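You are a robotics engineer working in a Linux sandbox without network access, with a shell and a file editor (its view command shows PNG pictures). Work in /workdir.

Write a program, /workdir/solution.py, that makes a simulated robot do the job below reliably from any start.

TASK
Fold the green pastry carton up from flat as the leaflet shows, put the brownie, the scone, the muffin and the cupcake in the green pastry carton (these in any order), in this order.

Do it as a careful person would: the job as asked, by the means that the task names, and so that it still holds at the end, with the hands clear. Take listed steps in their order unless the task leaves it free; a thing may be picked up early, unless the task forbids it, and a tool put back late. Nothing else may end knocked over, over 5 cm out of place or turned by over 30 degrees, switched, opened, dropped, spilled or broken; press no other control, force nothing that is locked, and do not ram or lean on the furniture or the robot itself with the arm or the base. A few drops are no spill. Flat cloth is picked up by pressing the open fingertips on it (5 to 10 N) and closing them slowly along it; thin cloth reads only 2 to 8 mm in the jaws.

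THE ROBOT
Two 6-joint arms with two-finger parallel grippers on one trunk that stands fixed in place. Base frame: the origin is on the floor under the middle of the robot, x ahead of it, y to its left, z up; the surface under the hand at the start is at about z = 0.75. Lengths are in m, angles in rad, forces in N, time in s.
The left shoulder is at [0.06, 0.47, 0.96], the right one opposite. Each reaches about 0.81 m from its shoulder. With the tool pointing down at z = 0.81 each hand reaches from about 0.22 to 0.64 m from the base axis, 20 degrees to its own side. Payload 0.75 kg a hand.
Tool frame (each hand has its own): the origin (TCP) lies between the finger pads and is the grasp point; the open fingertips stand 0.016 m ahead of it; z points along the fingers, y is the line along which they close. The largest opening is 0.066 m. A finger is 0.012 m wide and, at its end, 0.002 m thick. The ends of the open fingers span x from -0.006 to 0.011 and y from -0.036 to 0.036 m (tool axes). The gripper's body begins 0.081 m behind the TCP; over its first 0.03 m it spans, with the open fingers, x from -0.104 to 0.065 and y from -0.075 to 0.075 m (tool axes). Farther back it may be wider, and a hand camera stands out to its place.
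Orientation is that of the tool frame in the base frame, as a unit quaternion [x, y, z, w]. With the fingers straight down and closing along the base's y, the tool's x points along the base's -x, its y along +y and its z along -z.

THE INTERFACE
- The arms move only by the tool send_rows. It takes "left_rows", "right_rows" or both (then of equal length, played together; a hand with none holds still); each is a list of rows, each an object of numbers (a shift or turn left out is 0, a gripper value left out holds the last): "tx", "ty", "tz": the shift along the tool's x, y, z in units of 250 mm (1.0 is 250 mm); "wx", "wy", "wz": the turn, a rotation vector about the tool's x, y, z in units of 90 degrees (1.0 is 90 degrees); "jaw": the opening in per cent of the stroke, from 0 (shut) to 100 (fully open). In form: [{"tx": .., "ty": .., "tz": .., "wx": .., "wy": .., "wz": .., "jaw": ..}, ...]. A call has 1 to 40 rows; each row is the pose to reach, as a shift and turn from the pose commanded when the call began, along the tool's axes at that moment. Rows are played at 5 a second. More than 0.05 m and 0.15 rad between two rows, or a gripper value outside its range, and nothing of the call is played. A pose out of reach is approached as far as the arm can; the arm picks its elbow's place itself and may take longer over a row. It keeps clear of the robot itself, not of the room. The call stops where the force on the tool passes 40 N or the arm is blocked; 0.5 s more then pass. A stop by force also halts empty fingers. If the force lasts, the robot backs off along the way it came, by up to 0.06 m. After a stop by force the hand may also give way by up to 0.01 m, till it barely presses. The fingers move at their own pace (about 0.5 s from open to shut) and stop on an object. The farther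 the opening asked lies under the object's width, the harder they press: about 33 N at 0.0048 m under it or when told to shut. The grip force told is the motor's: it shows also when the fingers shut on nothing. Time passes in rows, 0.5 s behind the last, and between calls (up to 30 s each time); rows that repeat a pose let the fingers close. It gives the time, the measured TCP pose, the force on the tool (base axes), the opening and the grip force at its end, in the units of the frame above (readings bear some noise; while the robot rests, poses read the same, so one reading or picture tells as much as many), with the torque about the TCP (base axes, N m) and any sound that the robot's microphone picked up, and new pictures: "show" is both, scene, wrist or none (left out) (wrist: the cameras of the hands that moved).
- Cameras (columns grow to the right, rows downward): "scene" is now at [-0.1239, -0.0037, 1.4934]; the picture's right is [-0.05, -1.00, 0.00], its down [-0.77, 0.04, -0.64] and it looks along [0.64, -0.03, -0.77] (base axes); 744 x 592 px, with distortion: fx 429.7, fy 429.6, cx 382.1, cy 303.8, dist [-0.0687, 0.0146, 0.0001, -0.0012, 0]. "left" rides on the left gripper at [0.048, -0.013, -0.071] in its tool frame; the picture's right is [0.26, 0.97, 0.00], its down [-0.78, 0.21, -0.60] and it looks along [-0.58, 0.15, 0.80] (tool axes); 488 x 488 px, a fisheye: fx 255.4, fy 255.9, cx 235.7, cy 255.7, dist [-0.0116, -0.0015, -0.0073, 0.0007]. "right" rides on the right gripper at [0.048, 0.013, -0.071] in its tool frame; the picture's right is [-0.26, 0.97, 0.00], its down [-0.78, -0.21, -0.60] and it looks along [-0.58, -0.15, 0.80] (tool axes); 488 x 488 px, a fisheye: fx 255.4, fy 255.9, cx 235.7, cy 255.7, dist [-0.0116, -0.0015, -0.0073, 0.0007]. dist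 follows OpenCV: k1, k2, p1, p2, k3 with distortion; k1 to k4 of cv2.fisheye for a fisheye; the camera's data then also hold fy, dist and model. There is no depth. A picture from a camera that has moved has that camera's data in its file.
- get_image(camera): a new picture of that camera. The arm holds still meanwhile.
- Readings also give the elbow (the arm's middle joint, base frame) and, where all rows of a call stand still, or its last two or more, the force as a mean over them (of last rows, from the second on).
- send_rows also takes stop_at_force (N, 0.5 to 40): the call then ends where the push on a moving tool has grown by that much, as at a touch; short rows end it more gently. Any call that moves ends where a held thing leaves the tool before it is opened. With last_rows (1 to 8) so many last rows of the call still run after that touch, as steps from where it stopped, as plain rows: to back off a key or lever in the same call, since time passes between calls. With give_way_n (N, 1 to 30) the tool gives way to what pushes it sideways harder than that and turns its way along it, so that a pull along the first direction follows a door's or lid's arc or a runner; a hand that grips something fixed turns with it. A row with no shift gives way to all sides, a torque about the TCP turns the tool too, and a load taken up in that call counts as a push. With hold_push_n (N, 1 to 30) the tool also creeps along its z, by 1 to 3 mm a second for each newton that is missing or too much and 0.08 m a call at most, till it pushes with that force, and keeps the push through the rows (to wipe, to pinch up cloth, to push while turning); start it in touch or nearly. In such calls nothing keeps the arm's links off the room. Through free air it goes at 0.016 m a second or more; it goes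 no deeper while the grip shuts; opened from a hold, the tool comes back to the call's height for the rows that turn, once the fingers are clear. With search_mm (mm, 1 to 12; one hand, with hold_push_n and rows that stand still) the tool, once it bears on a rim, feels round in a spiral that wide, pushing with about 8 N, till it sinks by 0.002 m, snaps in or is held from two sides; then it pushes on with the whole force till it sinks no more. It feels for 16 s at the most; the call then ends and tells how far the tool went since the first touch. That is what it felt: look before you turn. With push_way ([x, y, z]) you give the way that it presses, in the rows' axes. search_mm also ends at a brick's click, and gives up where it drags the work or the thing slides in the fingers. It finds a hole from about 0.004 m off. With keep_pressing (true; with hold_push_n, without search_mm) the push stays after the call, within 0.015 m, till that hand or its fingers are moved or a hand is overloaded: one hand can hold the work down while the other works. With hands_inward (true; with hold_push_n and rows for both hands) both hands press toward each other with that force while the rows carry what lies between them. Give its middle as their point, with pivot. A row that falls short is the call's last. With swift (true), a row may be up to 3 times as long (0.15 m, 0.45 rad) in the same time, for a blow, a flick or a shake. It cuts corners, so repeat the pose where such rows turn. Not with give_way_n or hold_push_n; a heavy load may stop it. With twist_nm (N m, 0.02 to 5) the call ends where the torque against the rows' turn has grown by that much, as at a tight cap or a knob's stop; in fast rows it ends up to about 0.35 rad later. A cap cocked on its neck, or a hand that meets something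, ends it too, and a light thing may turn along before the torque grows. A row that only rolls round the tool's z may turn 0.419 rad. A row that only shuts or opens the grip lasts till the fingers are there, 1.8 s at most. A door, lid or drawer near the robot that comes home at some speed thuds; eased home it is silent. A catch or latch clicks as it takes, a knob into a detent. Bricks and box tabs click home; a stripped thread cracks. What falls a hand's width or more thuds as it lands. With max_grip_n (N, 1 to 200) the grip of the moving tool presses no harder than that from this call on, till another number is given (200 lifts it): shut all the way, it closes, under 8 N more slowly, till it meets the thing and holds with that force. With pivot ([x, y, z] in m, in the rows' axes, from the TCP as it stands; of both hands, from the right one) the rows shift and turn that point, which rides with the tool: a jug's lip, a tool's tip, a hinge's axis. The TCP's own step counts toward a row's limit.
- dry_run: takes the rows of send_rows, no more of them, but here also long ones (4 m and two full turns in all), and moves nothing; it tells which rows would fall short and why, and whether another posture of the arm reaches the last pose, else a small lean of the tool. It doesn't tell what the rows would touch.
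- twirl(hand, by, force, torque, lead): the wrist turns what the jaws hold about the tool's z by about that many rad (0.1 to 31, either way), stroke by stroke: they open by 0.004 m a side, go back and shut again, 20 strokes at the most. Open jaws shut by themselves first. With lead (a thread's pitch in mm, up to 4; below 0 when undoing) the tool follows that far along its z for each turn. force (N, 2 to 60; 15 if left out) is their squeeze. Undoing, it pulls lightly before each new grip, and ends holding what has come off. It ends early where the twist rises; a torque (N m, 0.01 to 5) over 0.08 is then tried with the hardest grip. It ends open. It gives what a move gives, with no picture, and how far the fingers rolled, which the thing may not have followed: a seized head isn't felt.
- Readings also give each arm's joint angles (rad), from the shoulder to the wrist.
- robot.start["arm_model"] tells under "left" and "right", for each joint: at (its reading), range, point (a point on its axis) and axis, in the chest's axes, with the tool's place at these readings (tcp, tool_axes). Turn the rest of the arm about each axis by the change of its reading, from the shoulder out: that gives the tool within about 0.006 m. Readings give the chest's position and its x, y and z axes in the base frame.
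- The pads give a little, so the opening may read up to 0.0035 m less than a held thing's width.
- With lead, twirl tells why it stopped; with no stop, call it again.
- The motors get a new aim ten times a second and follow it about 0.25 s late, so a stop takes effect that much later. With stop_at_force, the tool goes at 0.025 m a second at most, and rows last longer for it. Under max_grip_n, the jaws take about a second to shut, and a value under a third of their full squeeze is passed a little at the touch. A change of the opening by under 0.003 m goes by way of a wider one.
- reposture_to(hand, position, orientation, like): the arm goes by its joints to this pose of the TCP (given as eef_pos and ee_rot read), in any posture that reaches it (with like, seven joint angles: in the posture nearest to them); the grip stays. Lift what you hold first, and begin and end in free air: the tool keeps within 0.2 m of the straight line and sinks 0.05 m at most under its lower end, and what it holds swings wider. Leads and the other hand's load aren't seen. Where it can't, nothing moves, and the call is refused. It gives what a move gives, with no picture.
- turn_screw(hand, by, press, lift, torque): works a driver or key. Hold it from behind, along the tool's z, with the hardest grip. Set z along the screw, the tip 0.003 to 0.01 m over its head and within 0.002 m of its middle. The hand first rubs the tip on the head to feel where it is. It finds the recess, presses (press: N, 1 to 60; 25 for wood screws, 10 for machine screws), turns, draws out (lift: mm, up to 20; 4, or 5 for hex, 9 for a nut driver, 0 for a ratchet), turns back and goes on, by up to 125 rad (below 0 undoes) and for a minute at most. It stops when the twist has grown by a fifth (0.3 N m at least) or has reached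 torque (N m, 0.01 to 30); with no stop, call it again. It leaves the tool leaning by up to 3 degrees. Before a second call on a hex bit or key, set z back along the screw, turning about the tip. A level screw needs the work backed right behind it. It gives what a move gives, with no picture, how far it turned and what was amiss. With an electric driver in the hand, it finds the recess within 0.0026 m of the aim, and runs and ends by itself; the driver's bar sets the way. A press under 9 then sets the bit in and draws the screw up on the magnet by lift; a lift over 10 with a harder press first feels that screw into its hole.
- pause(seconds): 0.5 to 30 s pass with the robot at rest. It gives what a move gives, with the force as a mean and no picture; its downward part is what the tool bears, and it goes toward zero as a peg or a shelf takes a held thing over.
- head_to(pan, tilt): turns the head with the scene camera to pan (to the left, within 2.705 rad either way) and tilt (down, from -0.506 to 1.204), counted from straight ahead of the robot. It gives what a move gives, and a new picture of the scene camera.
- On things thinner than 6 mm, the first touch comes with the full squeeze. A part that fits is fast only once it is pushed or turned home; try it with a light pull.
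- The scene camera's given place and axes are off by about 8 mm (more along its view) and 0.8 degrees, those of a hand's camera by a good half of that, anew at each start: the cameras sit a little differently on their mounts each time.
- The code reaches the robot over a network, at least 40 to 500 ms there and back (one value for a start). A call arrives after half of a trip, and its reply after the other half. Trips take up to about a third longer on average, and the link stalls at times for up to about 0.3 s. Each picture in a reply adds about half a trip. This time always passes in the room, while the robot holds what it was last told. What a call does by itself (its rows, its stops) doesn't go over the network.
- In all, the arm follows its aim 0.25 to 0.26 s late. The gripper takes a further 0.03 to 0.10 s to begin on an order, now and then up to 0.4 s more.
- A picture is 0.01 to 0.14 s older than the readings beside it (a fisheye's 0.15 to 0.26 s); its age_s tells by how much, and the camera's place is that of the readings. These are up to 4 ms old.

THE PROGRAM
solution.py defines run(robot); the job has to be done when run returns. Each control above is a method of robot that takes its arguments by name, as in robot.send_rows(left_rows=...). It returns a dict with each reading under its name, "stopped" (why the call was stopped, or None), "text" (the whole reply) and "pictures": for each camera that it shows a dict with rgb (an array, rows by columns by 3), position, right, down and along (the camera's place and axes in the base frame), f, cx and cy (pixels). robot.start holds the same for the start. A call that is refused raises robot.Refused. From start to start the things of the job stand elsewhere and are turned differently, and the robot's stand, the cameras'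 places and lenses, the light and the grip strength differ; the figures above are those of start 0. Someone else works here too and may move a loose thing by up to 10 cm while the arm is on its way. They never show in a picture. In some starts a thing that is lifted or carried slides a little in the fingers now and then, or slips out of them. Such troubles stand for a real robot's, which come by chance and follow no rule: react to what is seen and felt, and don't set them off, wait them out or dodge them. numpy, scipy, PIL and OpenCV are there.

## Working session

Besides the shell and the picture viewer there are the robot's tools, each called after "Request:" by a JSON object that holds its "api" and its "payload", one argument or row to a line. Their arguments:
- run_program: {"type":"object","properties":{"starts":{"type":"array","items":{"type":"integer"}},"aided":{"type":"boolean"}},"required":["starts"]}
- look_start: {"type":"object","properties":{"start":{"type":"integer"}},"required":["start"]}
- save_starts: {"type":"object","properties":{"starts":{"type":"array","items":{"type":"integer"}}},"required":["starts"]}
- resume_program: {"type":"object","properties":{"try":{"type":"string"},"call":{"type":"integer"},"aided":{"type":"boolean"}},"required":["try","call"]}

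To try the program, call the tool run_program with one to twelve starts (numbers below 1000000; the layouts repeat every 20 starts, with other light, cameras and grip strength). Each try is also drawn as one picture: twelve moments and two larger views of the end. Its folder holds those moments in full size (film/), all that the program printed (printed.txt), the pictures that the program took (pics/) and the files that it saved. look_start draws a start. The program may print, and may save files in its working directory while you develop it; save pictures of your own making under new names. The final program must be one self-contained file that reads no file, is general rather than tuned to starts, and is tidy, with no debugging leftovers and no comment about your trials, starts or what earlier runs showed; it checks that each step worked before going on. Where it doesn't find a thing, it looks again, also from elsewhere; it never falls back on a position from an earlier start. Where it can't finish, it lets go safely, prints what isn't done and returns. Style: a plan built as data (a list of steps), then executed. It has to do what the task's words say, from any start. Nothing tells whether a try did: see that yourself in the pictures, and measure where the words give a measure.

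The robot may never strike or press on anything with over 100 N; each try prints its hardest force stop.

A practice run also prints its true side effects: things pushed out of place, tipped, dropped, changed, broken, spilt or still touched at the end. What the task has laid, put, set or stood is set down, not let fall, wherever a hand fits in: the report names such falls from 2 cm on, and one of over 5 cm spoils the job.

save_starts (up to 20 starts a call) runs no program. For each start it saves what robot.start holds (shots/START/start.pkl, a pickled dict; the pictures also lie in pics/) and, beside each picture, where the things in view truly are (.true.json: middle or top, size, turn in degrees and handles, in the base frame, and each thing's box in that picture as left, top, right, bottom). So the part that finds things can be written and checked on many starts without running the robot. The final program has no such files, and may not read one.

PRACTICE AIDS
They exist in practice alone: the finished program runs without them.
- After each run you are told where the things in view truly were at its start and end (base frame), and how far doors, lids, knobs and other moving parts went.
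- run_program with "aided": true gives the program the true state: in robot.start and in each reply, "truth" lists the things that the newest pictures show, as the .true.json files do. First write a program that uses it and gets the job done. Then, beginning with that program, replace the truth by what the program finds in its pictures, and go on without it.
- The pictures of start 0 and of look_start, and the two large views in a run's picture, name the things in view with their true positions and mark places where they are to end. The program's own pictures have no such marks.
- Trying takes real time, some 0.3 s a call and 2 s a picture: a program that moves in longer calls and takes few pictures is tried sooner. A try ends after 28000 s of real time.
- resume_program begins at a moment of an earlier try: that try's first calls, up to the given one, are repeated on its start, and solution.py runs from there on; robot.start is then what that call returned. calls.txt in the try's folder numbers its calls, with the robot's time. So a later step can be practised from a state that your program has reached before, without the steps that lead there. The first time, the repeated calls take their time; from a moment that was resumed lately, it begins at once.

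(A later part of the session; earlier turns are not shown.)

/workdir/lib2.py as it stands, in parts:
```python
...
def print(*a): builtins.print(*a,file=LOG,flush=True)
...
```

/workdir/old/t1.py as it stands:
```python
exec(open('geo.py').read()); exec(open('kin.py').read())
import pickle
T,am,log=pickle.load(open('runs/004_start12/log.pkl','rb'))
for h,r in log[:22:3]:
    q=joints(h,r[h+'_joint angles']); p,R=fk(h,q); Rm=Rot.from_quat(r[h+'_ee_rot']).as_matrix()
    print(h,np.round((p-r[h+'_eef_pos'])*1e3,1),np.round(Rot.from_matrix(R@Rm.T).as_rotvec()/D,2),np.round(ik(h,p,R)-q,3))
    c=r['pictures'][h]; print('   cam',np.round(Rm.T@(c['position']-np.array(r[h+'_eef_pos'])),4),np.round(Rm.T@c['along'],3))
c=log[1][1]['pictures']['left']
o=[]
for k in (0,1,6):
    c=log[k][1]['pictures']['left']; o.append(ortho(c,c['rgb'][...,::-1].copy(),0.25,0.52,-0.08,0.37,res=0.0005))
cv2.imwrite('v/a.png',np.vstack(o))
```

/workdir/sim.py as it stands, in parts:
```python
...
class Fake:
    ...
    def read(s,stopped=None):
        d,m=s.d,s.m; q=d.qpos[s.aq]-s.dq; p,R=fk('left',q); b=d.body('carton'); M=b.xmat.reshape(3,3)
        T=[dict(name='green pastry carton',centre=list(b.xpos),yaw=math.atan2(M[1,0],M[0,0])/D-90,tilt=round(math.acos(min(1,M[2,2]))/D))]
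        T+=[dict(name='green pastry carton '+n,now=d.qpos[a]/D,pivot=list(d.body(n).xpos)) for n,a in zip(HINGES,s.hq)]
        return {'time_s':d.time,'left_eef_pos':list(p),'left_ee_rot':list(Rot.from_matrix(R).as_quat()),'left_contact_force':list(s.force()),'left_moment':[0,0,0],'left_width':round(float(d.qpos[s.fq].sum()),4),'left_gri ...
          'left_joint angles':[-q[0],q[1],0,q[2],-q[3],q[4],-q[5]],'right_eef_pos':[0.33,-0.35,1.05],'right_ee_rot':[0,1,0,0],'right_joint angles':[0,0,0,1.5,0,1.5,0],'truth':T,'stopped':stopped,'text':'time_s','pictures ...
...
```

```bash
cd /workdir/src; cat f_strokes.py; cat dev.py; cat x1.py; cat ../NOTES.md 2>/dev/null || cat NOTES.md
```

```text
# ---------------------------------------------------------- folding strokes
# One finger (A) stands on the card and holds it down while the other (B) moves the flap.

FULL_GRIP = 200


def tool_yaw(azimuth):
    """Turn of the tool, out of the two that close along an azimuth, that suits the left wrist."""
    return wrap(azimuth - 90 + 50, 180) - 50


def straddle(anchor, azimuth, yaw, width, roll, gap=None, push=0.0, share=0.0):
    """Finger A at the anchor, B a width away along the azimuth and raised by the roll.

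    The push bears on A, or by share on a point toward B."""
    tilt = turn(np.cross(heading(azimuth), UP), roll)
    span = tilt @ heading(azimuth) * width
    return Way(anchor + span / 2, tilt @ turn(UP, yaw) @ DOWN, width if gap is None else gap, push,
               anchor + span * share)


def small_steps(keys, sizes):
    """Rows along a polyline of keys, none longer than the given sizes in the first columns."""
    keys = np.array(keys, float)
    lengths = (np.abs(np.diff(keys[:, :len(sizes)], axis=0)) / sizes).max(1)
    along = np.concatenate([[0], np.cumsum(np.maximum(lengths, 1e-3))])
    stops = np.linspace(0, along[-1], max(1, int(along[-1])) + 1)[1:]
    return np.stack([np.interp(stops, along, column) for column in keys.T], 1)


def touch_width(gap, length, angle, roll):
    """Opening at which B touches a flap that stands at an angle, with A a gap behind its hinge."""
    x, z = gap + length * cos(angle), length * sin(angle)
    width = x * cos(roll) + z * sin(roll) - 0.105 * max(z * cos(roll) - x * sin(roll), 0)
    if angle > 84 + roll:
        width = max(width, (gap * sin(angle) + CARD / 2) / sin(angle - roll))
    return width


class Stroke:
    """A run of moves of one hand in the carton's frame."""

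    def __init__(self, arm, carton):
        self.arm, self.carton = arm, carton

    def play(self, ways, **options):
        self.arm.follow(self.carton, ways, **options)

    def approach(self, way, safe):
        """Comes down to a way from above."""
        high = way.place + UP * max(8, safe - way.place[2])
        self.arm.hurry(self.carton, way._replace(place=high), grip=FULL_GRIP)
        self.arm.move(self.carton, way.place, step=15)

    def leave(self, ways, safe, **options):
        """Plays the last ways and then rises straight up."""
        last = ways[-1]
        heights = np.linspace(last.place[2], safe, 2 + int(max(0, safe - last.place[2]) / 18))[1:]
        rise = [Way(vec(*last.place[:2], z), last.axes, last.gap) for z in heights if z > last.place[2]]
        self.play(ways + rise, grip=FULL_GRIP, **options)

    def let_go(self):
        """After a stop: eases off, opens and rises."""
        for lift, gap in ((4, None), (7, self.arm.width + 12), (14, STROKE), (60, STROKE)):
            place, axes = self.arm.goal(self.carton)
            try:
                self.arm.move(self.carton, place + UP * lift, axes, gap, step=12, hold=1, learn=False, grip=FULL_GRIP)
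            except Halt:
                continue


class Lever(Stroke):
    """Raises a flap: pinches its edge against the anchor, rolls the hand, then closes to overfold it."""

    def __init__(self, arm, carton, hinge, azimuth, gap, length, push):
        super().__init__(arm, carton)
        self.azimuth, self.gap, self.length, self.push = azimuth, gap, length, push
        self.anchor = vec(*hinge, 0) - heading(azimuth) * gap

    def way(self, roll, width, gap=None, push=0.0, share=0.0, lift=0.0):
        anchor = self.anchor + UP * (0.5 + 2 * sin(max(roll, 0)) + lift)
        return straddle(anchor, self.azimuth, tool_yaw(self.azimuth), width, roll, gap, push, share)

    def width_at(self, angle, roll):
        return touch_width(self.gap, self.length, angle, roll)

    def ease(self):
        self.push = max(11, self.push - 0.7 * max(0, np.linalg.norm(self.arm.force) - 26))

    def run(self, angle, roll_to, fold_to=None, grip=6, spare=4, hover=48, safe=60, chunk=14, end_roll=None):
        flat = angle < 3
        roll, share = (-1.5, 0.5) if flat else (3, 0)
        width = min(STROKE - 0.5, self.gap + max(0, self.length * cos(angle)) + spare + 5 * (angle > 80))
        self.approach(self.way(roll, width, lift=hover), safe)
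        landing = [self.way(roll, width, lift=z) for z in np.linspace(hover, 0.5, 2 + int(hover / 9))[1:]]
        landing += [self.way(roll, width, None, self.push * k, share) for k in (0.3, 0.7, 1, 1)]
        held, jaw = False, width
        if angle < 40:
            roll, angle, jaw, held = self.ratchet(landing, angle, roll, roll_to, grip, chunk, fold_to)
            width = self.arm.width
        else:
            self.play(landing)
        keys = [(roll, width, 0.6 * self.push)]
        if fold_to and angle - roll > (46 if held else 24):
            keys = self.overfold(roll, width, jaw, angle, roll_to, fold_to, end_roll)
            angle = fold_to
        elif held:
            keys = self.unroll(roll, width, jaw, angle)
        self.release(keys, angle, safe)

    def ratchet(self, landing, angle, roll, roll_to, grip, chunk, fold_to):
        """Pinches the flap's edge and rolls. Returns roll, flap angle, opening asked, and whether B still holds."""
        flat = angle < 3
        depth = 1 if flat else self.length * sin(angle - roll) - self.gap * sin(roll)

        def angle_at(r):
            return r + math.asin(np.clip((depth + self.gap * sin(r)) / self.length, -1, 1)) / DEG

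        width = self.width_at(angle, roll) - 1.5
        jaw = width - 5.5
        ways = [self.way(roll, width + 2, jaw, self.push, 0.5 * flat)] * 4
        if flat:
            ways += [self.way(roll, width + 1, jaw, self.push, share) for share in (0.33, 0.17)]
            ways += [self.way(roll + (7 - roll) * (k / 3) ** 1.5, width, jaw, self.push) for k in range(4)]
            roll = 7
        self.play(landing + ways, grip=grip)
        held = not flat or self.arm.width > jaw + 2
        while held and roll < roll_to and not (fold_to and angle_at(roll) - roll > 50):
            self.ease()
            rolls = np.linspace(roll, min(roll_to, roll + chunk), 4)
            widths = np.array([self.width_at(angle_at(r), r) for r in rolls])
            widths += self.arm.width - widths[0]
            if widths[-1] - 5 < jaw:
                jaw = min(jaw - 3.5, widths[-1] - 6)
            try:
                self.play([self.way(r, w, jaw, self.push) for r, w in zip(rolls[1:], widths[1:])])
            except Halt as halt:
                if "left the tool" not in str(halt):
                    raise
                self.play([self.way(rolls[-1], widths[-1], jaw, self.push)] * 2)
            roll, held = rolls[-1], self.arm.width > self.arm.jaw * STROKE / 100 + 1.5
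        angle = angle_at(roll)
        if angle - roll > 24:
            angle = max(angle, min(a for a in range(20, 120) if self.width_at(a, roll) < self.arm.width or a == 119))
        return roll, angle, jaw, held

    def overfold(self, roll, width, jaw, angle, roll_to, fold_to, end_roll):
        """Closes B onto the flap's back. Returns the keys of the way back."""
        keys, first_roll = [(roll, width, 0, 0)], roll
        long_arm = self.gap > self.length
        for a in np.linspace(angle, fold_to, 25)[1:]:
            roll = min(first_roll + (a - angle) * 0.9, roll_to, max(first_roll, a - 42))
            if end_roll:
                roll = min(roll, np.interp(a, (90, 130), (roll_to, end_roll)))
            if long_arm:
                roll = min(roll, atan2(30 * sin(a) + CARD, self.gap + 30 * cos(a)))
            width = min(width, self.width_at(a, roll))
            keys.append((roll, width, np.interp(a, (145, 160), (0, 5)) * long_arm, 0.6 * max(0, -cos(a))))
        rows = small_steps(keys, (5, 3.4))
        for part in np.array_split(np.concatenate([rows, rows[-1:]]), max(2, len(rows) // 4)):
            self.ease()
            self.play([self.way(r, w, min(jaw, w - 1), self.push - less, share) for r, w, less, share in part],
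                      grip=FULL_GRIP)
        width = self.arm.width
        return [(roll, width, 0.6 * self.push)] + [
            (r, w, 10) for r, w, _, _ in keys[::-1] if w > width + 2 and r >= min(roll, 20)]

    def unroll(self, roll, width, jaw, angle):
        """Rolls back a little with the edge still pinched, so that the flap does not flick off."""
        rolls = np.linspace(roll, max(3, roll - 12), 4)
        depth = self.length * sin(angle - roll) - self.gap * sin(roll)
        widths = np.array([self.width_at(r + math.asin(np.clip((depth + self.gap * sin(r)) / self.length, -1, 1)) / DEG, r)
                           for r in rolls])
        widths += width - widths[0]
        self.play([self.way(r, w, jaw, 0.7 * self.push) for r, w in zip(rolls[1:], widths[1:])])
        return [(rolls[-1], self.arm.width, 10)]

    def release(self, keys, angle, safe):
        need = self.gap + self.length * max(0, cos(0.48 * (angle - 12))) + 5
        roll = max(4, min(keys[-1][0], 15, math.acos(min(1, need / STROKE)) / DEG))
        width = min(STROKE, max(need / cos(roll), keys[-1][1] + 4))
        keys = keys[:1] + [key for key in keys[1:] if key[1] < width - 8] + [(roll, width, 9)]
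        ways = [self.way(r, w, None, push) for r, w, push in small_steps(keys, (6, 5))]
        self.leave(ways + [ways[-1], self.way(roll, width, None, 3), self.way(roll, width, lift=3)], safe)


class EarSweep(Stroke):
    """Swings B round the anchor, from outside an ear to well past its folded place."""

    # (inward from the long wall, outward from the ear's hinge)
    ANCHOR = (12, -37)
    PATH = ((-37, 3), (-24, 14), (-11, 21), (2, 22), (14, 18), (22, 8), (25, -4), (22, -14), (18, -20), (15, -23))
    ROLL, PUSH = 10, 16

    def run(self, su, sv):
        anchor, *path = [vec(su * (WALL_HINGE - n), sv * (EAR_HINGE + out), 0.5) for n, out in (self.ANCHOR, *self.PATH)]
        spans = np.array(path) - anchor
        azimuths = np.unwrap(np.arctan2(spans[:, 1], spans[:, 0])) / DEG
        keys = list(zip(azimuths, np.linalg.norm(spans, axis=1) / cos(self.ROLL)))
        middle = (azimuths[0] + azimuths[-1]) / 2

        def way(azimuth, width, push=0.0, lift=0.0):
            return straddle(anchor + UP * lift, azimuth, tool_yaw(middle) + azimuth - middle, width, self.ROLL, None, push)

        self.approach(way(*keys[0], lift=50), 58)
        sweep = [way(*key, self.PUSH) for key in small_steps(keys, (6, 3.4))]
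        self.play([way(*keys[0], lift=z) for z in (39, 27, 15, 5, 0.5)]
                  + [way(*keys[0], self.PUSH * k) for k in (0.5, 1, 1)] + sweep[:len(sweep) // 2])
        self.play(sweep[len(sweep) // 2:] + sweep[-1:], grip=8)
        back = [way(*key, 9) for key in small_steps(keys[:3:-1], (8, 5))]
        self.leave(back + [way(*keys[4], 3), way(*keys[4], lift=2.5)], 58)


class Drag(Stroke):
    """Slides the flat blank with both fingertips pressed on its floor."""

    def run(self, target):
        shift = self.carton.from_base(target.origin) * 1.25

        def way(place, push=0.0):
            return straddle(place - 30 * EY, 90, 0, 60, 0, None, push, 0.5)

        start = -shift * min(0.5, 25 / (np.linalg.norm(shift) + 1)) + UP
        self.approach(way(start + 8 * UP), 40)
        slide = [way(start + shift * k, 12) for k in np.linspace(0, 1, 2 + int(np.linalg.norm(shift) / 7))]
        end = start + shift
        self.leave([way(start + 3 * UP), way(start, 6)] + slide + [slide[-1], way(end, 6), way(end + 3 * UP)], 50)


class Carry(Stroke):
    """Clamps a long wall, which also stands it upright, and slides the carton to a target frame."""

    def run(self, su, angle, target):
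        azimuth, lean = 90 - 90 * su, max(0, WALL * cos(angle))
        axes = turn(UP, tool_yaw(azimuth)) @ DOWN
        wide, clamp = 24 + lean, vec(su * WALL_HINGE, 0, 24)
        aside = clamp + su * EX * lean / 2
        self.approach(Way(aside + 28 * UP, axes, wide), 70)
        ways = [Way(aside + UP * z, axes, wide) for z in (18, 8, 0)]
        ways += [Way(aside + (clamp - aside) * k, axes, wide * (1 - k)) for k in (0.3, 0.6, 1, 1, 1)]
        shift, yaw = self.carton.from_base(target.origin), wrap(target.yaw - self.carton.yaw)
        for k in np.linspace(0, 1, 2 + int(max(np.linalg.norm(shift) / 12, abs(yaw) / 4))):
            ways.append(Way(turn(UP, yaw * k) @ clamp + shift * k + 0.5 * UP, turn(UP, yaw * k) @ axes, 0))
        self.play(ways + ways[-1:], grip=FULL_GRIP)
        self.leave([ways[-1]._replace(gap=gap) for gap in (12, 26, 26)], 70)


class RollOver(Stroke):
    """Rolls a creased end wall over the ears and pushes its tabs home.

    Points are (along the wall, outward from its hinge, up), and mark the fingertips' outer corners."""

    SPAN, B_ALONG, A_RADIUS, CORNER = 56, -18, 33, 4.75
    KNEE = OUTER + TOP

    def __init__(self, arm, carton, sv):
        super().__init__(arm, carton)
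        self.sv = sv

    def way(self, a, b, pitch=0.0, push=0.0, share=1.0, spare=0.0):
        a, b = (vec(p[0], self.sv * (OUTER_HINGE + p[1]), p[2]) for p in (a, b))
        width = np.linalg.norm(b - a)
        level = np.cross(b - a, UP) * self.sv
        level /= np.linalg.norm(level)
        upward = np.cross(level, b - a) * self.sv / width
        edge, back = level * cos(pitch) + upward * sin(pitch), upward * cos(pitch) - level * sin(pitch)
        inset = edge * self.CORNER
        return Way((a + b) / 2 - inset, np.array([-edge, np.cross(back, edge), -back]).T, max(0, width + spare), push,
                   a + (b - a) * share - inset)

    def span(self, out, up):
        """From A to B, where B stands farther out and higher by so much."""
        return vec(-math.sqrt(max(0, self.SPAN ** 2 - out ** 2 - up ** 2)), out, up)

    def on_inner_wall(self, outer, slope):
        """Where A touches the inner wall, given the outer wall's angle and the inner wall's downward slope."""
        out = self.KNEE * cos(outer + 1) - self.A_RADIUS * cos(slope) - CARD / 2 * sin(slope)
        up = self.KNEE * sin(outer + 1) - self.A_RADIUS * sin(slope) + CARD / 2 * (1 + cos(slope))
        return vec(self.B_ALONG - self.span(35, 14)[0], out, up)

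    def run(self, outer, crease):
        """Returns whether the tabs clicked."""
        self.arm.heard = ""
        self.clamp_home(self.swing(self.press_top(self.hook(outer, crease))))
        return "click" in self.arm.heard

    def hook(self, outer, crease):
        """A bears on the inner wall and so levers the outer wall upright. Returns where B then is."""
        slope = outer + crease - 180
        a = self.on_inner_wall(outer, slope) + vec(0, 6, 8)
        self.approach(self.way(a, a + self.span(35, 12)), 95)
        ways = []
        for k in np.linspace(0, 1, 7):
            a = self.on_inner_wall(outer + 2 * k, slope * (1 - k) - 4 * k) + EY * 4 * (1 - k)
            ways.append(self.way(a, a + self.span(35, 12 + 2 * k), 0, k, 0))
        ways += ways[-1:] * 2
        for angle, slope in ((65, 2), (72, 9), (78, 16), (83, 24)):
            a = self.on_inner_wall(max(angle, outer), slope) - EY * 8 * min(1, (angle - 58) / 22)
            ways += [self.way(a, a + self.span(35, 14), 3, 3, 0)] * 3
        self.play(ways + ways[-1:])
        return a + self.span(35, 14)

    def press_top(self, b):
        """B presses on the knee until the narrow top folds. Returns where A then is."""
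        ways = [self.way(b - UP - self.span(35, 14), b - UP, 3, push) for push in (5, 8, 8, 8)]
        for out, up, pitch, push, inward, down in ((32, 18, 5, 13, 0, 1), (29, 21, 9, 15, 1, 2),
                                                   (27, 21, 14, 15, 2, 3.5), (27, 21, 19, 15, 3, 4.5)):
            tip = b - vec(0, inward, down)
            ways += [self.way(tip - self.span(out, up), tip, pitch, push)] * 3
        self.play(ways + ways[-1:])
        return tip - self.span(out, up)

    def swing(self, a):
        """While A keeps the inner wall down, B lifts off and swings round behind the outer wall."""
        ways = [self.way(a, a + self.span(out, up), pitch, push) for out, up, pitch, push in (
            (27, 23, 16, 8), (27, 26, 12, 3), (28, 29, 8, 0), (28, 29, 8, 0), (34, 29, 5, 0), (40, 28, 2, 0),
            (46, 24, 0, 0), (50, 18, 0, 0), (53, 12, 0, 0), (55.3, 6, 0, 0), (56, 0, 0, 0), (56, 0, 0, 0))]
        self.play(ways + [self.way(a, a + EY * width, 0, 1, 0.3) for width in (50, 44, 38, 38)])
        return a[0]

    def clamp_home(self, along):
        """Squeezes both walls together, strokes the inner one down and lets go."""
        def clamp(out, up, b_out=CARD / 2, push=0.0, spare=0.0):
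            return self.way((along, out, up), (along, b_out, up), 0, push, 0.3, spare)

        shut = -TOP - CARD / 2
        self.play([clamp(shut - 30 * cos(slope), 45 - 30 * sin(slope), b_out, 2)
                   for slope, b_out in ((48, 3), (57, 1.5), (64, 1), (70, 0.75), (70, 0.75))])
        self.play([clamp(shut - 29 * cos(slope), 45 - 29 * sin(slope), push=2, spare=-12)
                   for slope in (76, 82, 88, 90, 90, 90, 90, 90)]
                  + [clamp(shut, up, push=push, spare=-6) for up, push in ((15, 4), (14, 6), (13, 8), (13, 8))], grip=3)
        for grip, keys in ((9, [(13, 8)] * 4 + [(12, 14)] * 3 + [(11, 18)] * 3 + [(9, 20)] * 3), (FULL_GRIP, [(10, 12)] * 4)):
            if "click" not in self.arm.heard:
                self.play([clamp(shut, up, push=push, spare=-6) for up, push in keys], grip=grip)
        for roll in (3, 6, 9):
            if "click" not in self.arm.heard:
                self.play([self.way((along, shut, 10 - roll * 0.105), (along, CARD / 2, 10), 0, 15, 0, -9)] * 2)
        self.leave([clamp(shut, 11, spare=-6)] + [clamp(shut - 0.7 * k, 11 + 0.3 * k, CARD / 2 + 0.3 * k)
                                                  for k in (4, 12, 24, 36, 50, 50)], 85)


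# ---- development aids
import builtins, pickle, time
np.set_printoptions(suppress=True, linewidth=200)
LOG = open('log.txt', 'w')
def log(*a): builtins.print(*a, file=LOG, flush=True)
def things(r): return {x['name'].replace('green pastry ', ''): x for x in (r.get('truth') or [])}
class Spy:
    """wraps the robot: counts calls, keeps replies with pictures"""
    def __init__(s, robot):
        s.robot = robot; s.start = robot.start; s.Refused = robot.Refused; s.calls = 0; s.last = robot.start; s.truth = things(robot.start); s.fresh = s.truth; s.t0 = time.time()
    def __getattr__(s, name):
        def call(**k):
            s.calls += 1
            try: r = getattr(s.robot, name)(**k)
            except s.Refused as e: log('REFUSED', name, str(e)[:300]); raise
            if 'time_s' in r: s.last = r
            s.fresh = things(r); s.truth.update(s.fresh)
            extra = [l for l in r['text'].split('\n') if not (l.startswith(('left_', 'right_', 'time_s', 'chest', 'head', 'truth')) or 'joints allow' in l)]
            if extra: log('  TEXT #%d' % s.calls, [e[:160] for e in extra])
            return r
        return call
def run(robot):
    spy = Spy(robot); L, R = Arm(spy, 'left'), Arm(spy, 'right'); B = Frame(); out = []
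    def note(tag): log(tag, spy.calls, 't %.1f real %.0f' % (spy.last['time_s'], time.time() - spy.t0), np.round((L.joints - L.aim) * 1e3, 1), L.force)
    log('clock', time.time())
    R.reposture(B, Way(vec(330, -520, 260), DOWN)); note('right')
    L.reposture(B, Way(vec(330, 520, 300), DOWN)); note('left')
    r = spy.head_to(pan=0.0, tilt=0.7); out.append(('scene', r)); note('head')
    c = spy.truth['carton']; F = Frame(c['centre'][0] * 1e3, c['centre'][1] * 1e3, 0)
    seat = vec(48.4, -13, -87); look = vec(-0.58, 0.15, 0.80)
    for yaw, tilt_dir, tilt, dist in ((0, 0, 0, 230), (0, 0, -30, 210), (-60, 90, 25, 220), (-120, 0, 0, 210), (-90, 0, 25, 200), (-90, 90, -25, 210), (45, 0, -10, 220), (0, 90, 20, 190), (0, 0, 0, 170)):
        axes = turn(np.cross(heading(tilt_dir), UP), tilt) @ turn(UP, yaw) @ DOWN
        d = axes @ (look * 0.55 + UP * 0.45); d /= np.linalg.norm(d)
        place = -d * dist - axes @ seat; place[2] = max(place[2], 100)
        try: L.move(F, place, axes, gap=66, step=100, step_turn=0.4, swift=True, hold=2, show='wrist')
        except Halt as e: log('halt', e); continue
        out.append(('left', L.reply)); note('pose')
    pickle.dump(out, open('cal.pkl', 'wb')); log('clock', time.time())
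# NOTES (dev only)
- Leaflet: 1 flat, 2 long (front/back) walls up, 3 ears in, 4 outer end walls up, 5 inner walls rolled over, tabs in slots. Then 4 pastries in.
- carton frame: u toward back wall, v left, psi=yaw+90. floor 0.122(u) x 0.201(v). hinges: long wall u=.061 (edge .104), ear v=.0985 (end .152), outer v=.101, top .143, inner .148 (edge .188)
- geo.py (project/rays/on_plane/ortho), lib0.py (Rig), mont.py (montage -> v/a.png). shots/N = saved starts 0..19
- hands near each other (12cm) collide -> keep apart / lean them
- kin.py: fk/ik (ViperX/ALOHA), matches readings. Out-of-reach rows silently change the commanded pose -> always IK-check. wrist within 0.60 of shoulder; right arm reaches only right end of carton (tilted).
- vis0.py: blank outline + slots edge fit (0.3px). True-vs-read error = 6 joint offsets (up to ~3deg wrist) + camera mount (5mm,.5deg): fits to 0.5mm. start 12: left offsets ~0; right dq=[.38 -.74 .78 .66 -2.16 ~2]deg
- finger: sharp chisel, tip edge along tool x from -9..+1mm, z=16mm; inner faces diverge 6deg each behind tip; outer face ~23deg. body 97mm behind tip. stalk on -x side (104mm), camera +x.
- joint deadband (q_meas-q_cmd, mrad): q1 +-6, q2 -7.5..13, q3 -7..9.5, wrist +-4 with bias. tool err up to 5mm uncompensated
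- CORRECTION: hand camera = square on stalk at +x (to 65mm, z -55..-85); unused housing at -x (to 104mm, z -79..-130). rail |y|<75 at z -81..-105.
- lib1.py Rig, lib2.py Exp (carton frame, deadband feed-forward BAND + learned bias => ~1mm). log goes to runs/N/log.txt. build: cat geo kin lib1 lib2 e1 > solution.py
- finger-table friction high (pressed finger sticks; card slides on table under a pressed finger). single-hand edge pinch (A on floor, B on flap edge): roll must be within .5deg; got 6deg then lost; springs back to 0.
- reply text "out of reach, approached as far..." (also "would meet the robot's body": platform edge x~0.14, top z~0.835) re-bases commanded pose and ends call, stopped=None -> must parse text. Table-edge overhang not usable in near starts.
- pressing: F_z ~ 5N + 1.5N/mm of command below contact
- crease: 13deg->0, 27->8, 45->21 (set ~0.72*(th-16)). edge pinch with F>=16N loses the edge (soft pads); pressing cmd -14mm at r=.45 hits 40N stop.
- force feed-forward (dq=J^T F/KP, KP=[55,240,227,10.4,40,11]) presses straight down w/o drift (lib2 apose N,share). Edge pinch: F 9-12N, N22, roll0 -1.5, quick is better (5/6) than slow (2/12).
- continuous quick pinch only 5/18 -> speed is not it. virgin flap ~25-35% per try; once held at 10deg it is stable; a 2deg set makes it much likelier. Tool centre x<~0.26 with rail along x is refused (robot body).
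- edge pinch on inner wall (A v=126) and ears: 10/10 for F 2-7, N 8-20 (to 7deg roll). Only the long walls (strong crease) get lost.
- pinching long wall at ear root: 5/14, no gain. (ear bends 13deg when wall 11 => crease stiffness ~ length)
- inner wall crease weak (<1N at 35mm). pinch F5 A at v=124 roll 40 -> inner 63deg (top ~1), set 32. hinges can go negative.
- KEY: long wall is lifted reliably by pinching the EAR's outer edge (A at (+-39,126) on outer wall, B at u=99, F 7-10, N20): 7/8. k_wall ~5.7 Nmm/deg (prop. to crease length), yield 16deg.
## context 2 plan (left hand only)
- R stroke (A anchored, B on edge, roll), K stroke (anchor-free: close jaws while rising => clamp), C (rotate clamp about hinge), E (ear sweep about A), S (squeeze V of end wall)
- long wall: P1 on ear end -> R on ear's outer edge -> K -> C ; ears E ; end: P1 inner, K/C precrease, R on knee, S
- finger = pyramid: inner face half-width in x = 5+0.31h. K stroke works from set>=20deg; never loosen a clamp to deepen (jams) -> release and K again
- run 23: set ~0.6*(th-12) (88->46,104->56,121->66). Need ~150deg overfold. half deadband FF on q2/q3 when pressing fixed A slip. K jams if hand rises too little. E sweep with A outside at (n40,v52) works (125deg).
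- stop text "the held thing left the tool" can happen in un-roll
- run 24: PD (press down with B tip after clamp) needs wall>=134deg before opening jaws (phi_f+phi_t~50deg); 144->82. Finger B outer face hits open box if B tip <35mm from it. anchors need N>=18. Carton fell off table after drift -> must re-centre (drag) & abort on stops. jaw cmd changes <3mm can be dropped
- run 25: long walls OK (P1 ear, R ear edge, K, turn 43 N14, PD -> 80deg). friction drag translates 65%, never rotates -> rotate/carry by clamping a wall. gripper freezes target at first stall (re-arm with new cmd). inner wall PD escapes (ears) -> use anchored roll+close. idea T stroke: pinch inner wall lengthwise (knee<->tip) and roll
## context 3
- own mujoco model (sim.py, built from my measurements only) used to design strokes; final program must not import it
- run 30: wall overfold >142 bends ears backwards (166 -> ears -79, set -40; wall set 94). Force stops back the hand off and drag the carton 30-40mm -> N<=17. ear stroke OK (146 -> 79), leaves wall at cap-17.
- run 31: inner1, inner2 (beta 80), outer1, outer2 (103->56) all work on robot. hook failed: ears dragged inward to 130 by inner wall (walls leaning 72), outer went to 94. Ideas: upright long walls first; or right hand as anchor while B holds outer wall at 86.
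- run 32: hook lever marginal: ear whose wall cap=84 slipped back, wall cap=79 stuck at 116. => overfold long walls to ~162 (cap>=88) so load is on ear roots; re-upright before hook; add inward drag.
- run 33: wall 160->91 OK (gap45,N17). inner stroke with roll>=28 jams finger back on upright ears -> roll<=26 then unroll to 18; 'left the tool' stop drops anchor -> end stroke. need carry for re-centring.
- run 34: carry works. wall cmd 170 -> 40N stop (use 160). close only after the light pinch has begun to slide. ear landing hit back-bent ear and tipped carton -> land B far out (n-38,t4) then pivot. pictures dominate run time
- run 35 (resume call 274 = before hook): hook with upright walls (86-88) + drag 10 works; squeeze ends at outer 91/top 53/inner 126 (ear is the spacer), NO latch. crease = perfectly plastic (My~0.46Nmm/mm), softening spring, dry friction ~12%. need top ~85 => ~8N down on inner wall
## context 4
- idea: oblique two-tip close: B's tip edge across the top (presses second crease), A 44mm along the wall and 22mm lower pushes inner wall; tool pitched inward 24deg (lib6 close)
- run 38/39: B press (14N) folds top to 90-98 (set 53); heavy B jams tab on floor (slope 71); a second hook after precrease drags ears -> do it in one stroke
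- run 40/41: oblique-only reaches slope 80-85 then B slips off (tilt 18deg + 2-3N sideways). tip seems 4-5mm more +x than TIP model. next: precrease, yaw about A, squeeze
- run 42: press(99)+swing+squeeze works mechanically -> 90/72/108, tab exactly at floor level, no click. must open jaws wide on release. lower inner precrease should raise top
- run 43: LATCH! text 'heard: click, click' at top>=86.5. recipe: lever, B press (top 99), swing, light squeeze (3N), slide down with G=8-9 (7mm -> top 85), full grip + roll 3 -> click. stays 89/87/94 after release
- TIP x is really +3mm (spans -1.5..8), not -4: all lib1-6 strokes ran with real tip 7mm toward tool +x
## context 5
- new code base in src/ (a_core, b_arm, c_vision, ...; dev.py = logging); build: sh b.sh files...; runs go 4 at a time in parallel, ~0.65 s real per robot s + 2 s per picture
```

```bash
cd /workdir; ls; cat b.sh l.sh lib.py mont.py; cat t1.py; ls runs | tail -8; ls runs/044*/ | head -30
```

```text
b.sh
cal44.pkl
fit12.pkl
geo.py
kin.py
l.sh
lib.py
lib1.py
lib2.py
lib3.py
lib4.py
lib5.py
lib6.py
lib6_latch.py
log.txt
mont.py
old
pics
runs
shots
sim.py
solution.py
src
start0
t1.py
t2.py
t3.py
t4.py
t5.py
v
vis0.py
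cd /workdir/src && cat "$@" > ../solution.py && cd .. && python3 -c "import ast;ast.parse(open('solution.py').read())"
d=$(ls -d /workdir/runs/* | tail -1); echo $d; cat $d/log.txt; tail -5 $d/printed.txt | cut -c1-300
import pickle,glob,json,time,sys
for f in ('a_core','b_arm','c_carton','d_vision','e_room','f_strokes'): exec(open(f'/workdir/src/{f}.py').read())
np.set_printoptions(suppress=True,linewidth=220)
class Rb:
    def __init__(s,r): s.start=r
def things(r): return {x['name'].replace('green pastry ', ''): x for x in (r.get('truth') or [])}
import sys,cv2,numpy as np,glob
# usage: mont.py cols scale files...
cols=int(sys.argv[1]); sc=float(sys.argv[2]); fs=sys.argv[3:]
ims=[]
for f in fs:
    crop=None
    if '@' in f: f,c=f.split('@'); crop=[int(x) for x in c.split(',')]
    im=cv2.imread(f)
    if crop: im=im[crop[1]:crop[3],crop[0]:crop[2]]
    im=cv2.resize(im,None,fx=sc,fy=sc,interpolation=cv2.INTER_CUBIC if sc>1 else cv2.INTER_AREA)
    cv2.putText(im,f.split('/')[-1][:-4],(4,14),0,0.5,(0,255,255),1); ims.append(im)
H=max(i.shape[0] for i in ims); W=max(i.shape[1] for i in ims)
rows=(len(ims)+cols-1)//cols
o=np.zeros((rows*H,cols*W,3),np.uint8)
for k,i in enumerate(ims): o[k//cols*H:k//cols*H+i.shape[0],k%cols*W:k%cols*W+i.shape[1]]=i
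cv2.imwrite('/workdir/v/a.png',o)
exec(open('lib.py').read())
for d in sorted(glob.glob('runs/044*')):
    out=pickle.load(open(d+'/cal.pkl','rb')); pic=out[0][1]['pictures']['scene']; c=things(out[0][1])['carton']
    t=time.time(); blank,score=find_blank(View(pic),Cues(pic),Frame(380,200,0),(160,200),range(-45,46,3))
    print(d,'scene',round(blank.x),round(blank.y),blank.yaw,round(score,2),'true',c['centre'],c['yaw']+90,'%.2fs'%(time.time()-t))
    arm=Arm(Rb(out[1][1]),'left'); S=[]; line=''
    for _,r in out[1:]:
        t=time.time(); arm.reply=r; pic=r['pictures']['left']; cu=Cues(pic,'left'); v=arm.view(pic,arm.joints)
        f,sc=find_blank(v,cu,blank,(60,60),range(-12,13,3)); v2,ok=place_camera(v,cu,f)
        line+=' %.2f/%.2f'%(sc,ok)
        if ok>0.6: S.append(Sighting(pic,arm.joints,f.from_base(v2.place),f.axes.T@v2.axes))
        if len(S) in (1,4): blank,fit=calibrate(arm,S,blank)
    t=time.time(); blank,fit=calibrate(arm,S,blank); print(line,'%.2fs'%(time.time()-t))
    e=fit.fun[:6*len(S)].reshape(-1,6)*[.8,.8,.8,.25,.25,.25]
    print(' dq',np.round(arm.offsets/DEG,2),'mount',np.round(arm.mount[:3],1),np.round(arm.mount[3:]/DEG,2),'blank %.1f %.1f %.1f'%(blank.x,blank.y,blank.yaw),'cost %.1f'%fit.cost,'rms',np.round(np.sqrt((e**2).mean(0)),2))
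    if '-v' in sys.argv: print(e.round(2))
043_start12
044_start0
044_start1
044_start15
044_start18
044_start3
044_start9
045_start2
runs/044_start0/:
cal.pkl
calls.txt
film
film.png
log.txt
pics
printed.txt
solution.py

runs/044_start1/:
cal.pkl
calls.txt
film
film.png
log.txt
pics
printed.txt
solution.py

runs/044_start15/:
cal.pkl
calls.txt
film
film.png
log.txt
pics
printed.txt
solution.py
```

View /workdir/start0/pics/000_scene.png

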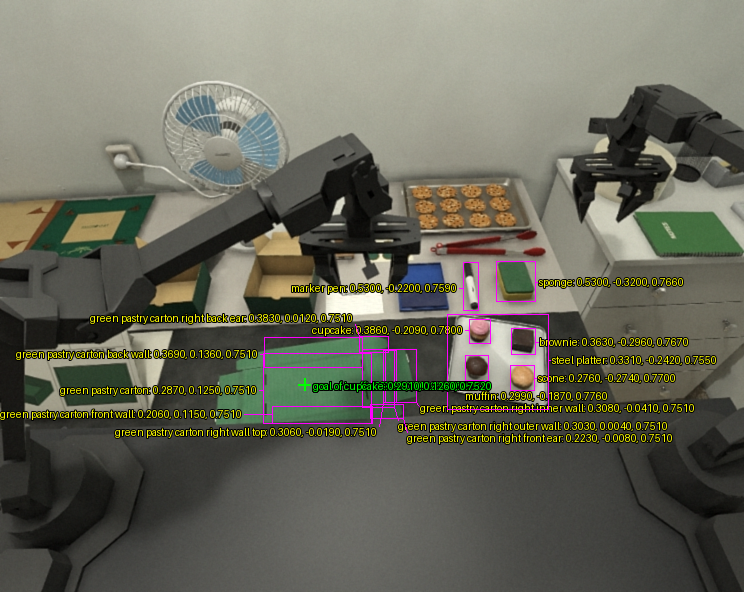

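```bash
cd /workdir; cat > /tmp/p.py <<'E'
exec(open('lib.py').read())
out=pickle.load(open('runs/044_start0/cal.pkl','rb'))
for k in (0,1):
    for x in out[k][1]['truth']: print({a:b for a,b in x.items()})
    print()
print(out[1][1]['text'])
print(out[1][1].keys())
print({k:v for k,v in out[1][1]['pictures']['left'].items() if k!='rgb'})
E
python3 /tmp/p.py | cut -c1-260; grep -n "def angles" -A22 lib*.py | head -60; cat runs/044_start0/log.txt
```

```text
{'name': 'green pastry carton', 'centre': [0.287, 0.125, 0.751], 'size': [0.201, 0.122, 0.002], 'yaw': -83.0, 'tilt': 0, 'foot_top_z': [0.75, 0.752]}
{'name': 'brownie', 'centre': [0.363, -0.296, 0.767], 'size': [0.044, 0.044, 0.026], 'yaw': -105.0, 'tilt': 0, 'foot_top_z': [0.754, 0.78]}
{'name': 'green pastry carton inside', 'top': [0.291, 0.126, 0.752], 'size': [0.162, 0.096], 'yaw': -83.0}
{'name': 'scone', 'centre': [0.276, -0.274, 0.77], 'size': [0.045, 0.045, 0.032], 'yaw': -95.0, 'tilt': 0, 'foot_top_z': [0.754, 0.786]}
{'name': 'muffin', 'centre': [0.299, -0.187, 0.776], 'size': [0.045, 0.045, 0.045], 'yaw': -90.0, 'tilt': 0, 'foot_top_z': [0.754, 0.799]}
{'name': 'cupcake', 'centre': [0.386, -0.209, 0.78], 'size': [0.043, 0.042, 0.051], 'yaw': -100.0, 'tilt': 0, 'foot_top_z': [0.754, 0.805]}
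{'name': 'pastry carton leaflet', 'centre': [0.335, 0.653, 0.883], 'size': [0.42, 0.193, 0.265], 'yaw': -88.0, 'tilt': 0, 'foot_top_z': [0.75, 1.015]}
{'name': 'open cake box', 'centre': [0.524, 0.46, 0.784], 'size': [0.141, 0.126, 0.068], 'yaw': -87.0, 'tilt': 0, 'foot_top_z': [0.75, 0.818]}
{'name': 'sponge', 'centre': [0.53, -0.32, 0.766], 'corners': [[0.575, -0.35, 0.779], [0.575, -0.29, 0.753], [0.485, -0.29, 0.753], [0.485, -0.35, 0.753]], 'top_z': 0.782}
{'name': 'steel platter', 'centre': [0.331, -0.242, 0.755], 'size': [0.19, 0.19, 0.01], 'yaw': -105.0, 'tilt': 0, 'foot_top_z': [0.75, 0.76]}
{'name': 'green pastry carton left inner wall', 'centre': [0.266, 0.292, 0.751], 'handles': [[0.265, 0.305, 0.751]], 'moves': 'turns', 'axis': [0.99, 0.13, 0.0], 'pivot': [0.269, 0.272, 0.751], 'now': 0.0, 'shut_open': [90.0, 0.0]}
{'name': 'left open cake box left dust flap', 'centre': [0.643, 0.544, 0.804], 'moves': 'turns', 'axis': [0.86, 0.05, -0.5], 'pivot': [0.634, 0.533, 0.788], 'now': 61.6, 'shut_open': [89.0, 0.0]}
{'name': 'green pastry carton left wall top', 'centre': [0.269, 0.27, 0.751], 'moves': 'turns', 'axis': [0.99, 0.13, 0.0], 'pivot': [0.269, 0.267, 0.751], 'now': 0.0, 'shut_open': [90.0, 0.0]}
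{'name': 'green pastry carton left back ear', 'centre': [0.352, 0.259, 0.751], 'handles': [[0.345, 0.281, 0.751]], 'moves': 'turns', 'axis': [0.99, 0.13, 0.0], 'pivot': [0.357, 0.233, 0.751], 'now': 0.0, 'shut_open': [90.0, 0.0]}
{'name': 'left open cake box lid', 'centre': [0.638, 0.466, 0.787], 'handles': [[0.689, 0.468, 0.757]], 'moves': 'turns', 'axis': [0.05, -1.0, 0.0], 'pivot': [0.586, 0.463, 0.818], 'now': -120.0, 'shut_open': [90.0, -25.0]}
{'name': 'green pastry carton left outer wall', 'centre': [0.272, 0.246, 0.751], 'moves': 'turns', 'axis': [0.99, 0.13, 0.0], 'pivot': [0.275, 0.225, 0.751], 'now': 0.0, 'shut_open': [90.0, 0.0]}

{'name': 'green pastry carton', 'centre': [0.287, 0.125, 0.751], 'size': [0.201, 0.122, 0.002], 'yaw': -83.0, 'tilt': 0, 'foot_top_z': [0.75, 0.752]}
{'name': 'brownie', 'centre': [0.363, -0.296, 0.767], 'size': [0.044, 0.044, 0.026], 'yaw': -105.0, 'tilt': 0, 'foot_top_z': [0.754, 0.78]}
{'name': 'green pastry carton inside', 'top': [0.291, 0.126, 0.752], 'size': [0.162, 0.096], 'yaw': -83.0}
{'name': 'scone', 'centre': [0.276, -0.274, 0.77], 'size': [0.045, 0.045, 0.032], 'yaw': -95.0, 'tilt': 0, 'foot_top_z': [0.754, 0.786]}
{'name': 'muffin', 'centre': [0.299, -0.187, 0.776], 'size': [0.045, 0.045, 0.045], 'yaw': -90.0, 'tilt': 0, 'foot_top_z': [0.754, 0.799]}
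{'name': 'cupcake', 'centre': [0.386, -0.209, 0.78], 'size': [0.043, 0.042, 0.051], 'yaw': -100.0, 'tilt': 0, 'foot_top_z': [0.754, 0.805]}
{'name': 'green pastry carton front wall', 'centre': [0.206, 0.115, 0.751], 'moves': 'turns', 'axis': [-0.13, 0.99, 0.0], 'pivot': [0.227, 0.118, 0.751], 'now': 0.0, 'shut_open': [90.0, 0.0]}
{'name': 'green pastry carton back wall', 'centre': [0.369, 0.136, 0.751], 'moves': 'turns', 'axis': [0.13, -0.99, 0.0], 'pivot': [0.348, 0.133, 0.751], 'now': 0.0, 'shut_open': [90.0, 0.0]}
{'name': 'green pastry carton right outer wall', 'centre': [0.303, 0.004, 0.751], 'moves': 'turns', 'axis': [-0.99, -0.13, 0.0], 'pivot': [0.3, 0.025, 0.751], 'now': 0.0, 'shut_open': [90.0, 0.0]}
{'name': 'green pastry carton right front ear', 'centre': [0.223, -0.008, 0.751], 'handles': [[0.23, -0.03, 0.751]], 'moves': 'turns', 'axis': [-0.99, -0.13, 0.0], 'pivot': [0.218, 0.017, 0.751], 'now': 0.0, 'shut_open': [90.0, 0.0]}
{'name': 'green pastry carton right wall top', 'centre': [0.306, -0.019, 0.751], 'moves': 'turns', 'axis': [-0.99, -0.13, 0.0], 'pivot': [0.305, -0.016, 0.751], 'now': 0.0, 'shut_open': [90.0, 0.0]}
{'name': 'green pastry carton left outer wall', 'centre': [0.272, 0.246, 0.751], 'moves': 'turns', 'axis': [0.99, 0.13, 0.0], 'pivot': [0.275, 0.225, 0.751], 'now': 0.0, 'shut_open': [90.0, 0.0]}
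{'name': 'green pastry carton left front ear', 'centre': [0.192, 0.239, 0.751], 'handles': [[0.193, 0.262, 0.751]], 'moves': 'turns', 'axis': [0.99, 0.13, 0.0], 'pivot': [0.193, 0.213, 0.751], 'now': 0.0, 'shut_open': [90.0, 0.0]}
{'name': 'green pastry carton right back ear', 'centre': [0.383, 0.012, 0.751], 'handles': [[0.382, -0.011, 0.751]], 'moves': 'turns', 'axis': [-0.99, -0.13, 0.0], 'pivot': [0.382, 0.038, 0.751], 'now': 0.0, 'shut_open': [90.0, 0.0]}
{'name': 'green pastry carton right inner wall', 'centre': [0.308, -0.041, 0.751], 'handles': [[0.31, -0.054, 0.751]], 'moves': 'turns', 'axis': [-0.99, -0.13, 0.0], 'pivot': [0.306, -0.021, 0.751], 'now': 0.0, 'shut_open': [90.0, 0.0]}
{'name': 'green pastry carton left wall top', 'centre': [0.269, 0.27, 0.751], 'moves': 'turns', 'axis': [0.99, 0.13, 0.0], 'pivot': [0.269, 0.267, 0.751], 'now': 0.0, 'shut_open': [90.0, 0.0]}

time_s: 7.6
left_eef_pos: [0.2637, 0.1162, 0.8871]
left_ee_rot: [0.002, 1.0, 0.01, -0.005]
left_contact_force: [-3.9, 7.4, 0.7]
left_mean force: [-3.49, 5.14, -0.29]
left_moment: [0.06, 0.0, -0.11]
left_width: 0.066
left_gripper_force: 0.1
left_joint angles: [1.049, 0.309, 0.0, 1.751, 0.0, 1.105, 1.044]
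left_elbow: [0.134, 0.342, 1.228]
right_eef_pos: [0.3329, -0.5191, 1.0204]
right_ee_rot: [0.0, 1.0, 0.003, -0.011]
right_contact_force: [5.5, -0.3, 1.2]
right_mean force: [6.25, -0.25, 1.75]
right_moment: [-0.03, 0.05, -0.03]
right_width: 0.066
right_gripper_force: 0.2
right_joint angles: [-0.178, -0.244, 0.0, 1.965, 0.002, 1.443, -0.18]
right_elbow: [0.0459, -0.467, 1.2662]
left joints allow a turn about the tool's z of: [4.014, -1.92]
chest position: [-0.0002, 0.0001, 0.96]
chest axes: [[1.0, 0.0, 0.0], [0.0, 1.0, 0.0], [0.0, 0.0, 1.0]]
head pan, tilt: [0.0, 0.7]
dict_keys(['stopped', 'text', 'time_s', 'left_eef_pos', 'left_ee_rot', 'left_contact_force', 'left_mean force', 'left_moment', 'left_width', 'left_gripper_force', 'left_joint angles', 'left_elbow', 'right_eef_pos', 'right_ee_rot', 'right_contact_force', 'right
{'position': array([0.2161, 0.1018, 0.9579]), 'right': array([-0.2533,  0.9672,  0.0217]), 'down': array([0.7825, 0.1916, 0.5925]), 'along': array([ 0.5688,  0.167 , -0.8053]), 'f': 255.4, 'cx': 235.7, 'cy': 255.7, 'fy': 255.9, 'dist': array([-0.0116, -0.0015,
clock 1798038155.3527565
right 1 t 1.4 real 2 [0. 0. 0. 0. 0. 0.] [-0.5  0.  -0.6]
left 2 t 3.8 real 4 [-6.1 17.9  2.3 -2.   0.3 -5.1] [ 7.6 -0.4  3.1]
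head 3 t 5.3 real 7 [-6.1 17.9  2.3 -2.   0.3 -5.1] [ 7.6 -0.4  3.1]
pose 4 t 7.6 real 11 [  2.8  35.  -23.3   0.   11.7   7.8] [-3.9  7.4  0.7]
pose 5 t 9.5 real 14 [ 8.5 12.4  0.3  3.2 -6.4 -4.3] [-8.1  7.6  0.3]
pose 6 t 11.5 real 18 [-10.7   0.2  15.8  -0.4  -2.2   1.1] [  4.8 -13.2  -2.6]
pose 7 t 13.5 real 22 [10.8 -9.4 10.2  2.  -4.4 -2.5] [ 4.4 -8.6 -2.1]
pose 8 t 15.2 real 26 [ -7.9 -11.1   7.3  -9.1  -5.8   7.8] [ 1.1 -6.5 -2.2]
pose 9 t 17.2 real 29 [ 6.1 -9.4  6.3 -4.9  6.2 11.2] [ 2.3 -3.   0. ]
pose 10 t 20.0 real 33 [ -7.4   6.7 -11.    8.6  12.2 -14. ] [-5.7  5.7  1.9]
pose 11 t 22.0 real 37 [-7.2  5.7 -5.7 -0.2  0.7 -5.6] [-5.1 10.9  0.3]
pose 12 t 23.6 real 40 [ -1.1   1.8   5.6   5.   -5.  -16.1] [ 5.6 -8.8 -2.2]
clock 1798038195.4834533
```

```bash
cd /workdir; python3 mont.py 3 0.7 runs/044_start{0,1,3,9,15,18}/pics/*_scene.png; ls runs/044_start0/pics
```

```text
000_left.json
000_left.png
000_right.json
000_right.png
000_scene.json
000_scene.png
003_scene.json
003_scene.png
004_left.json
004_left.png
005_left.json
005_left.png
006_left.json
006_left.png
008_left.json
008_left.png
009_left.json
009_left.png
010_left.json
010_left.png
012_left.json
012_left.png
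013_left.json
013_left.png
014_left.json
014_left.png
```

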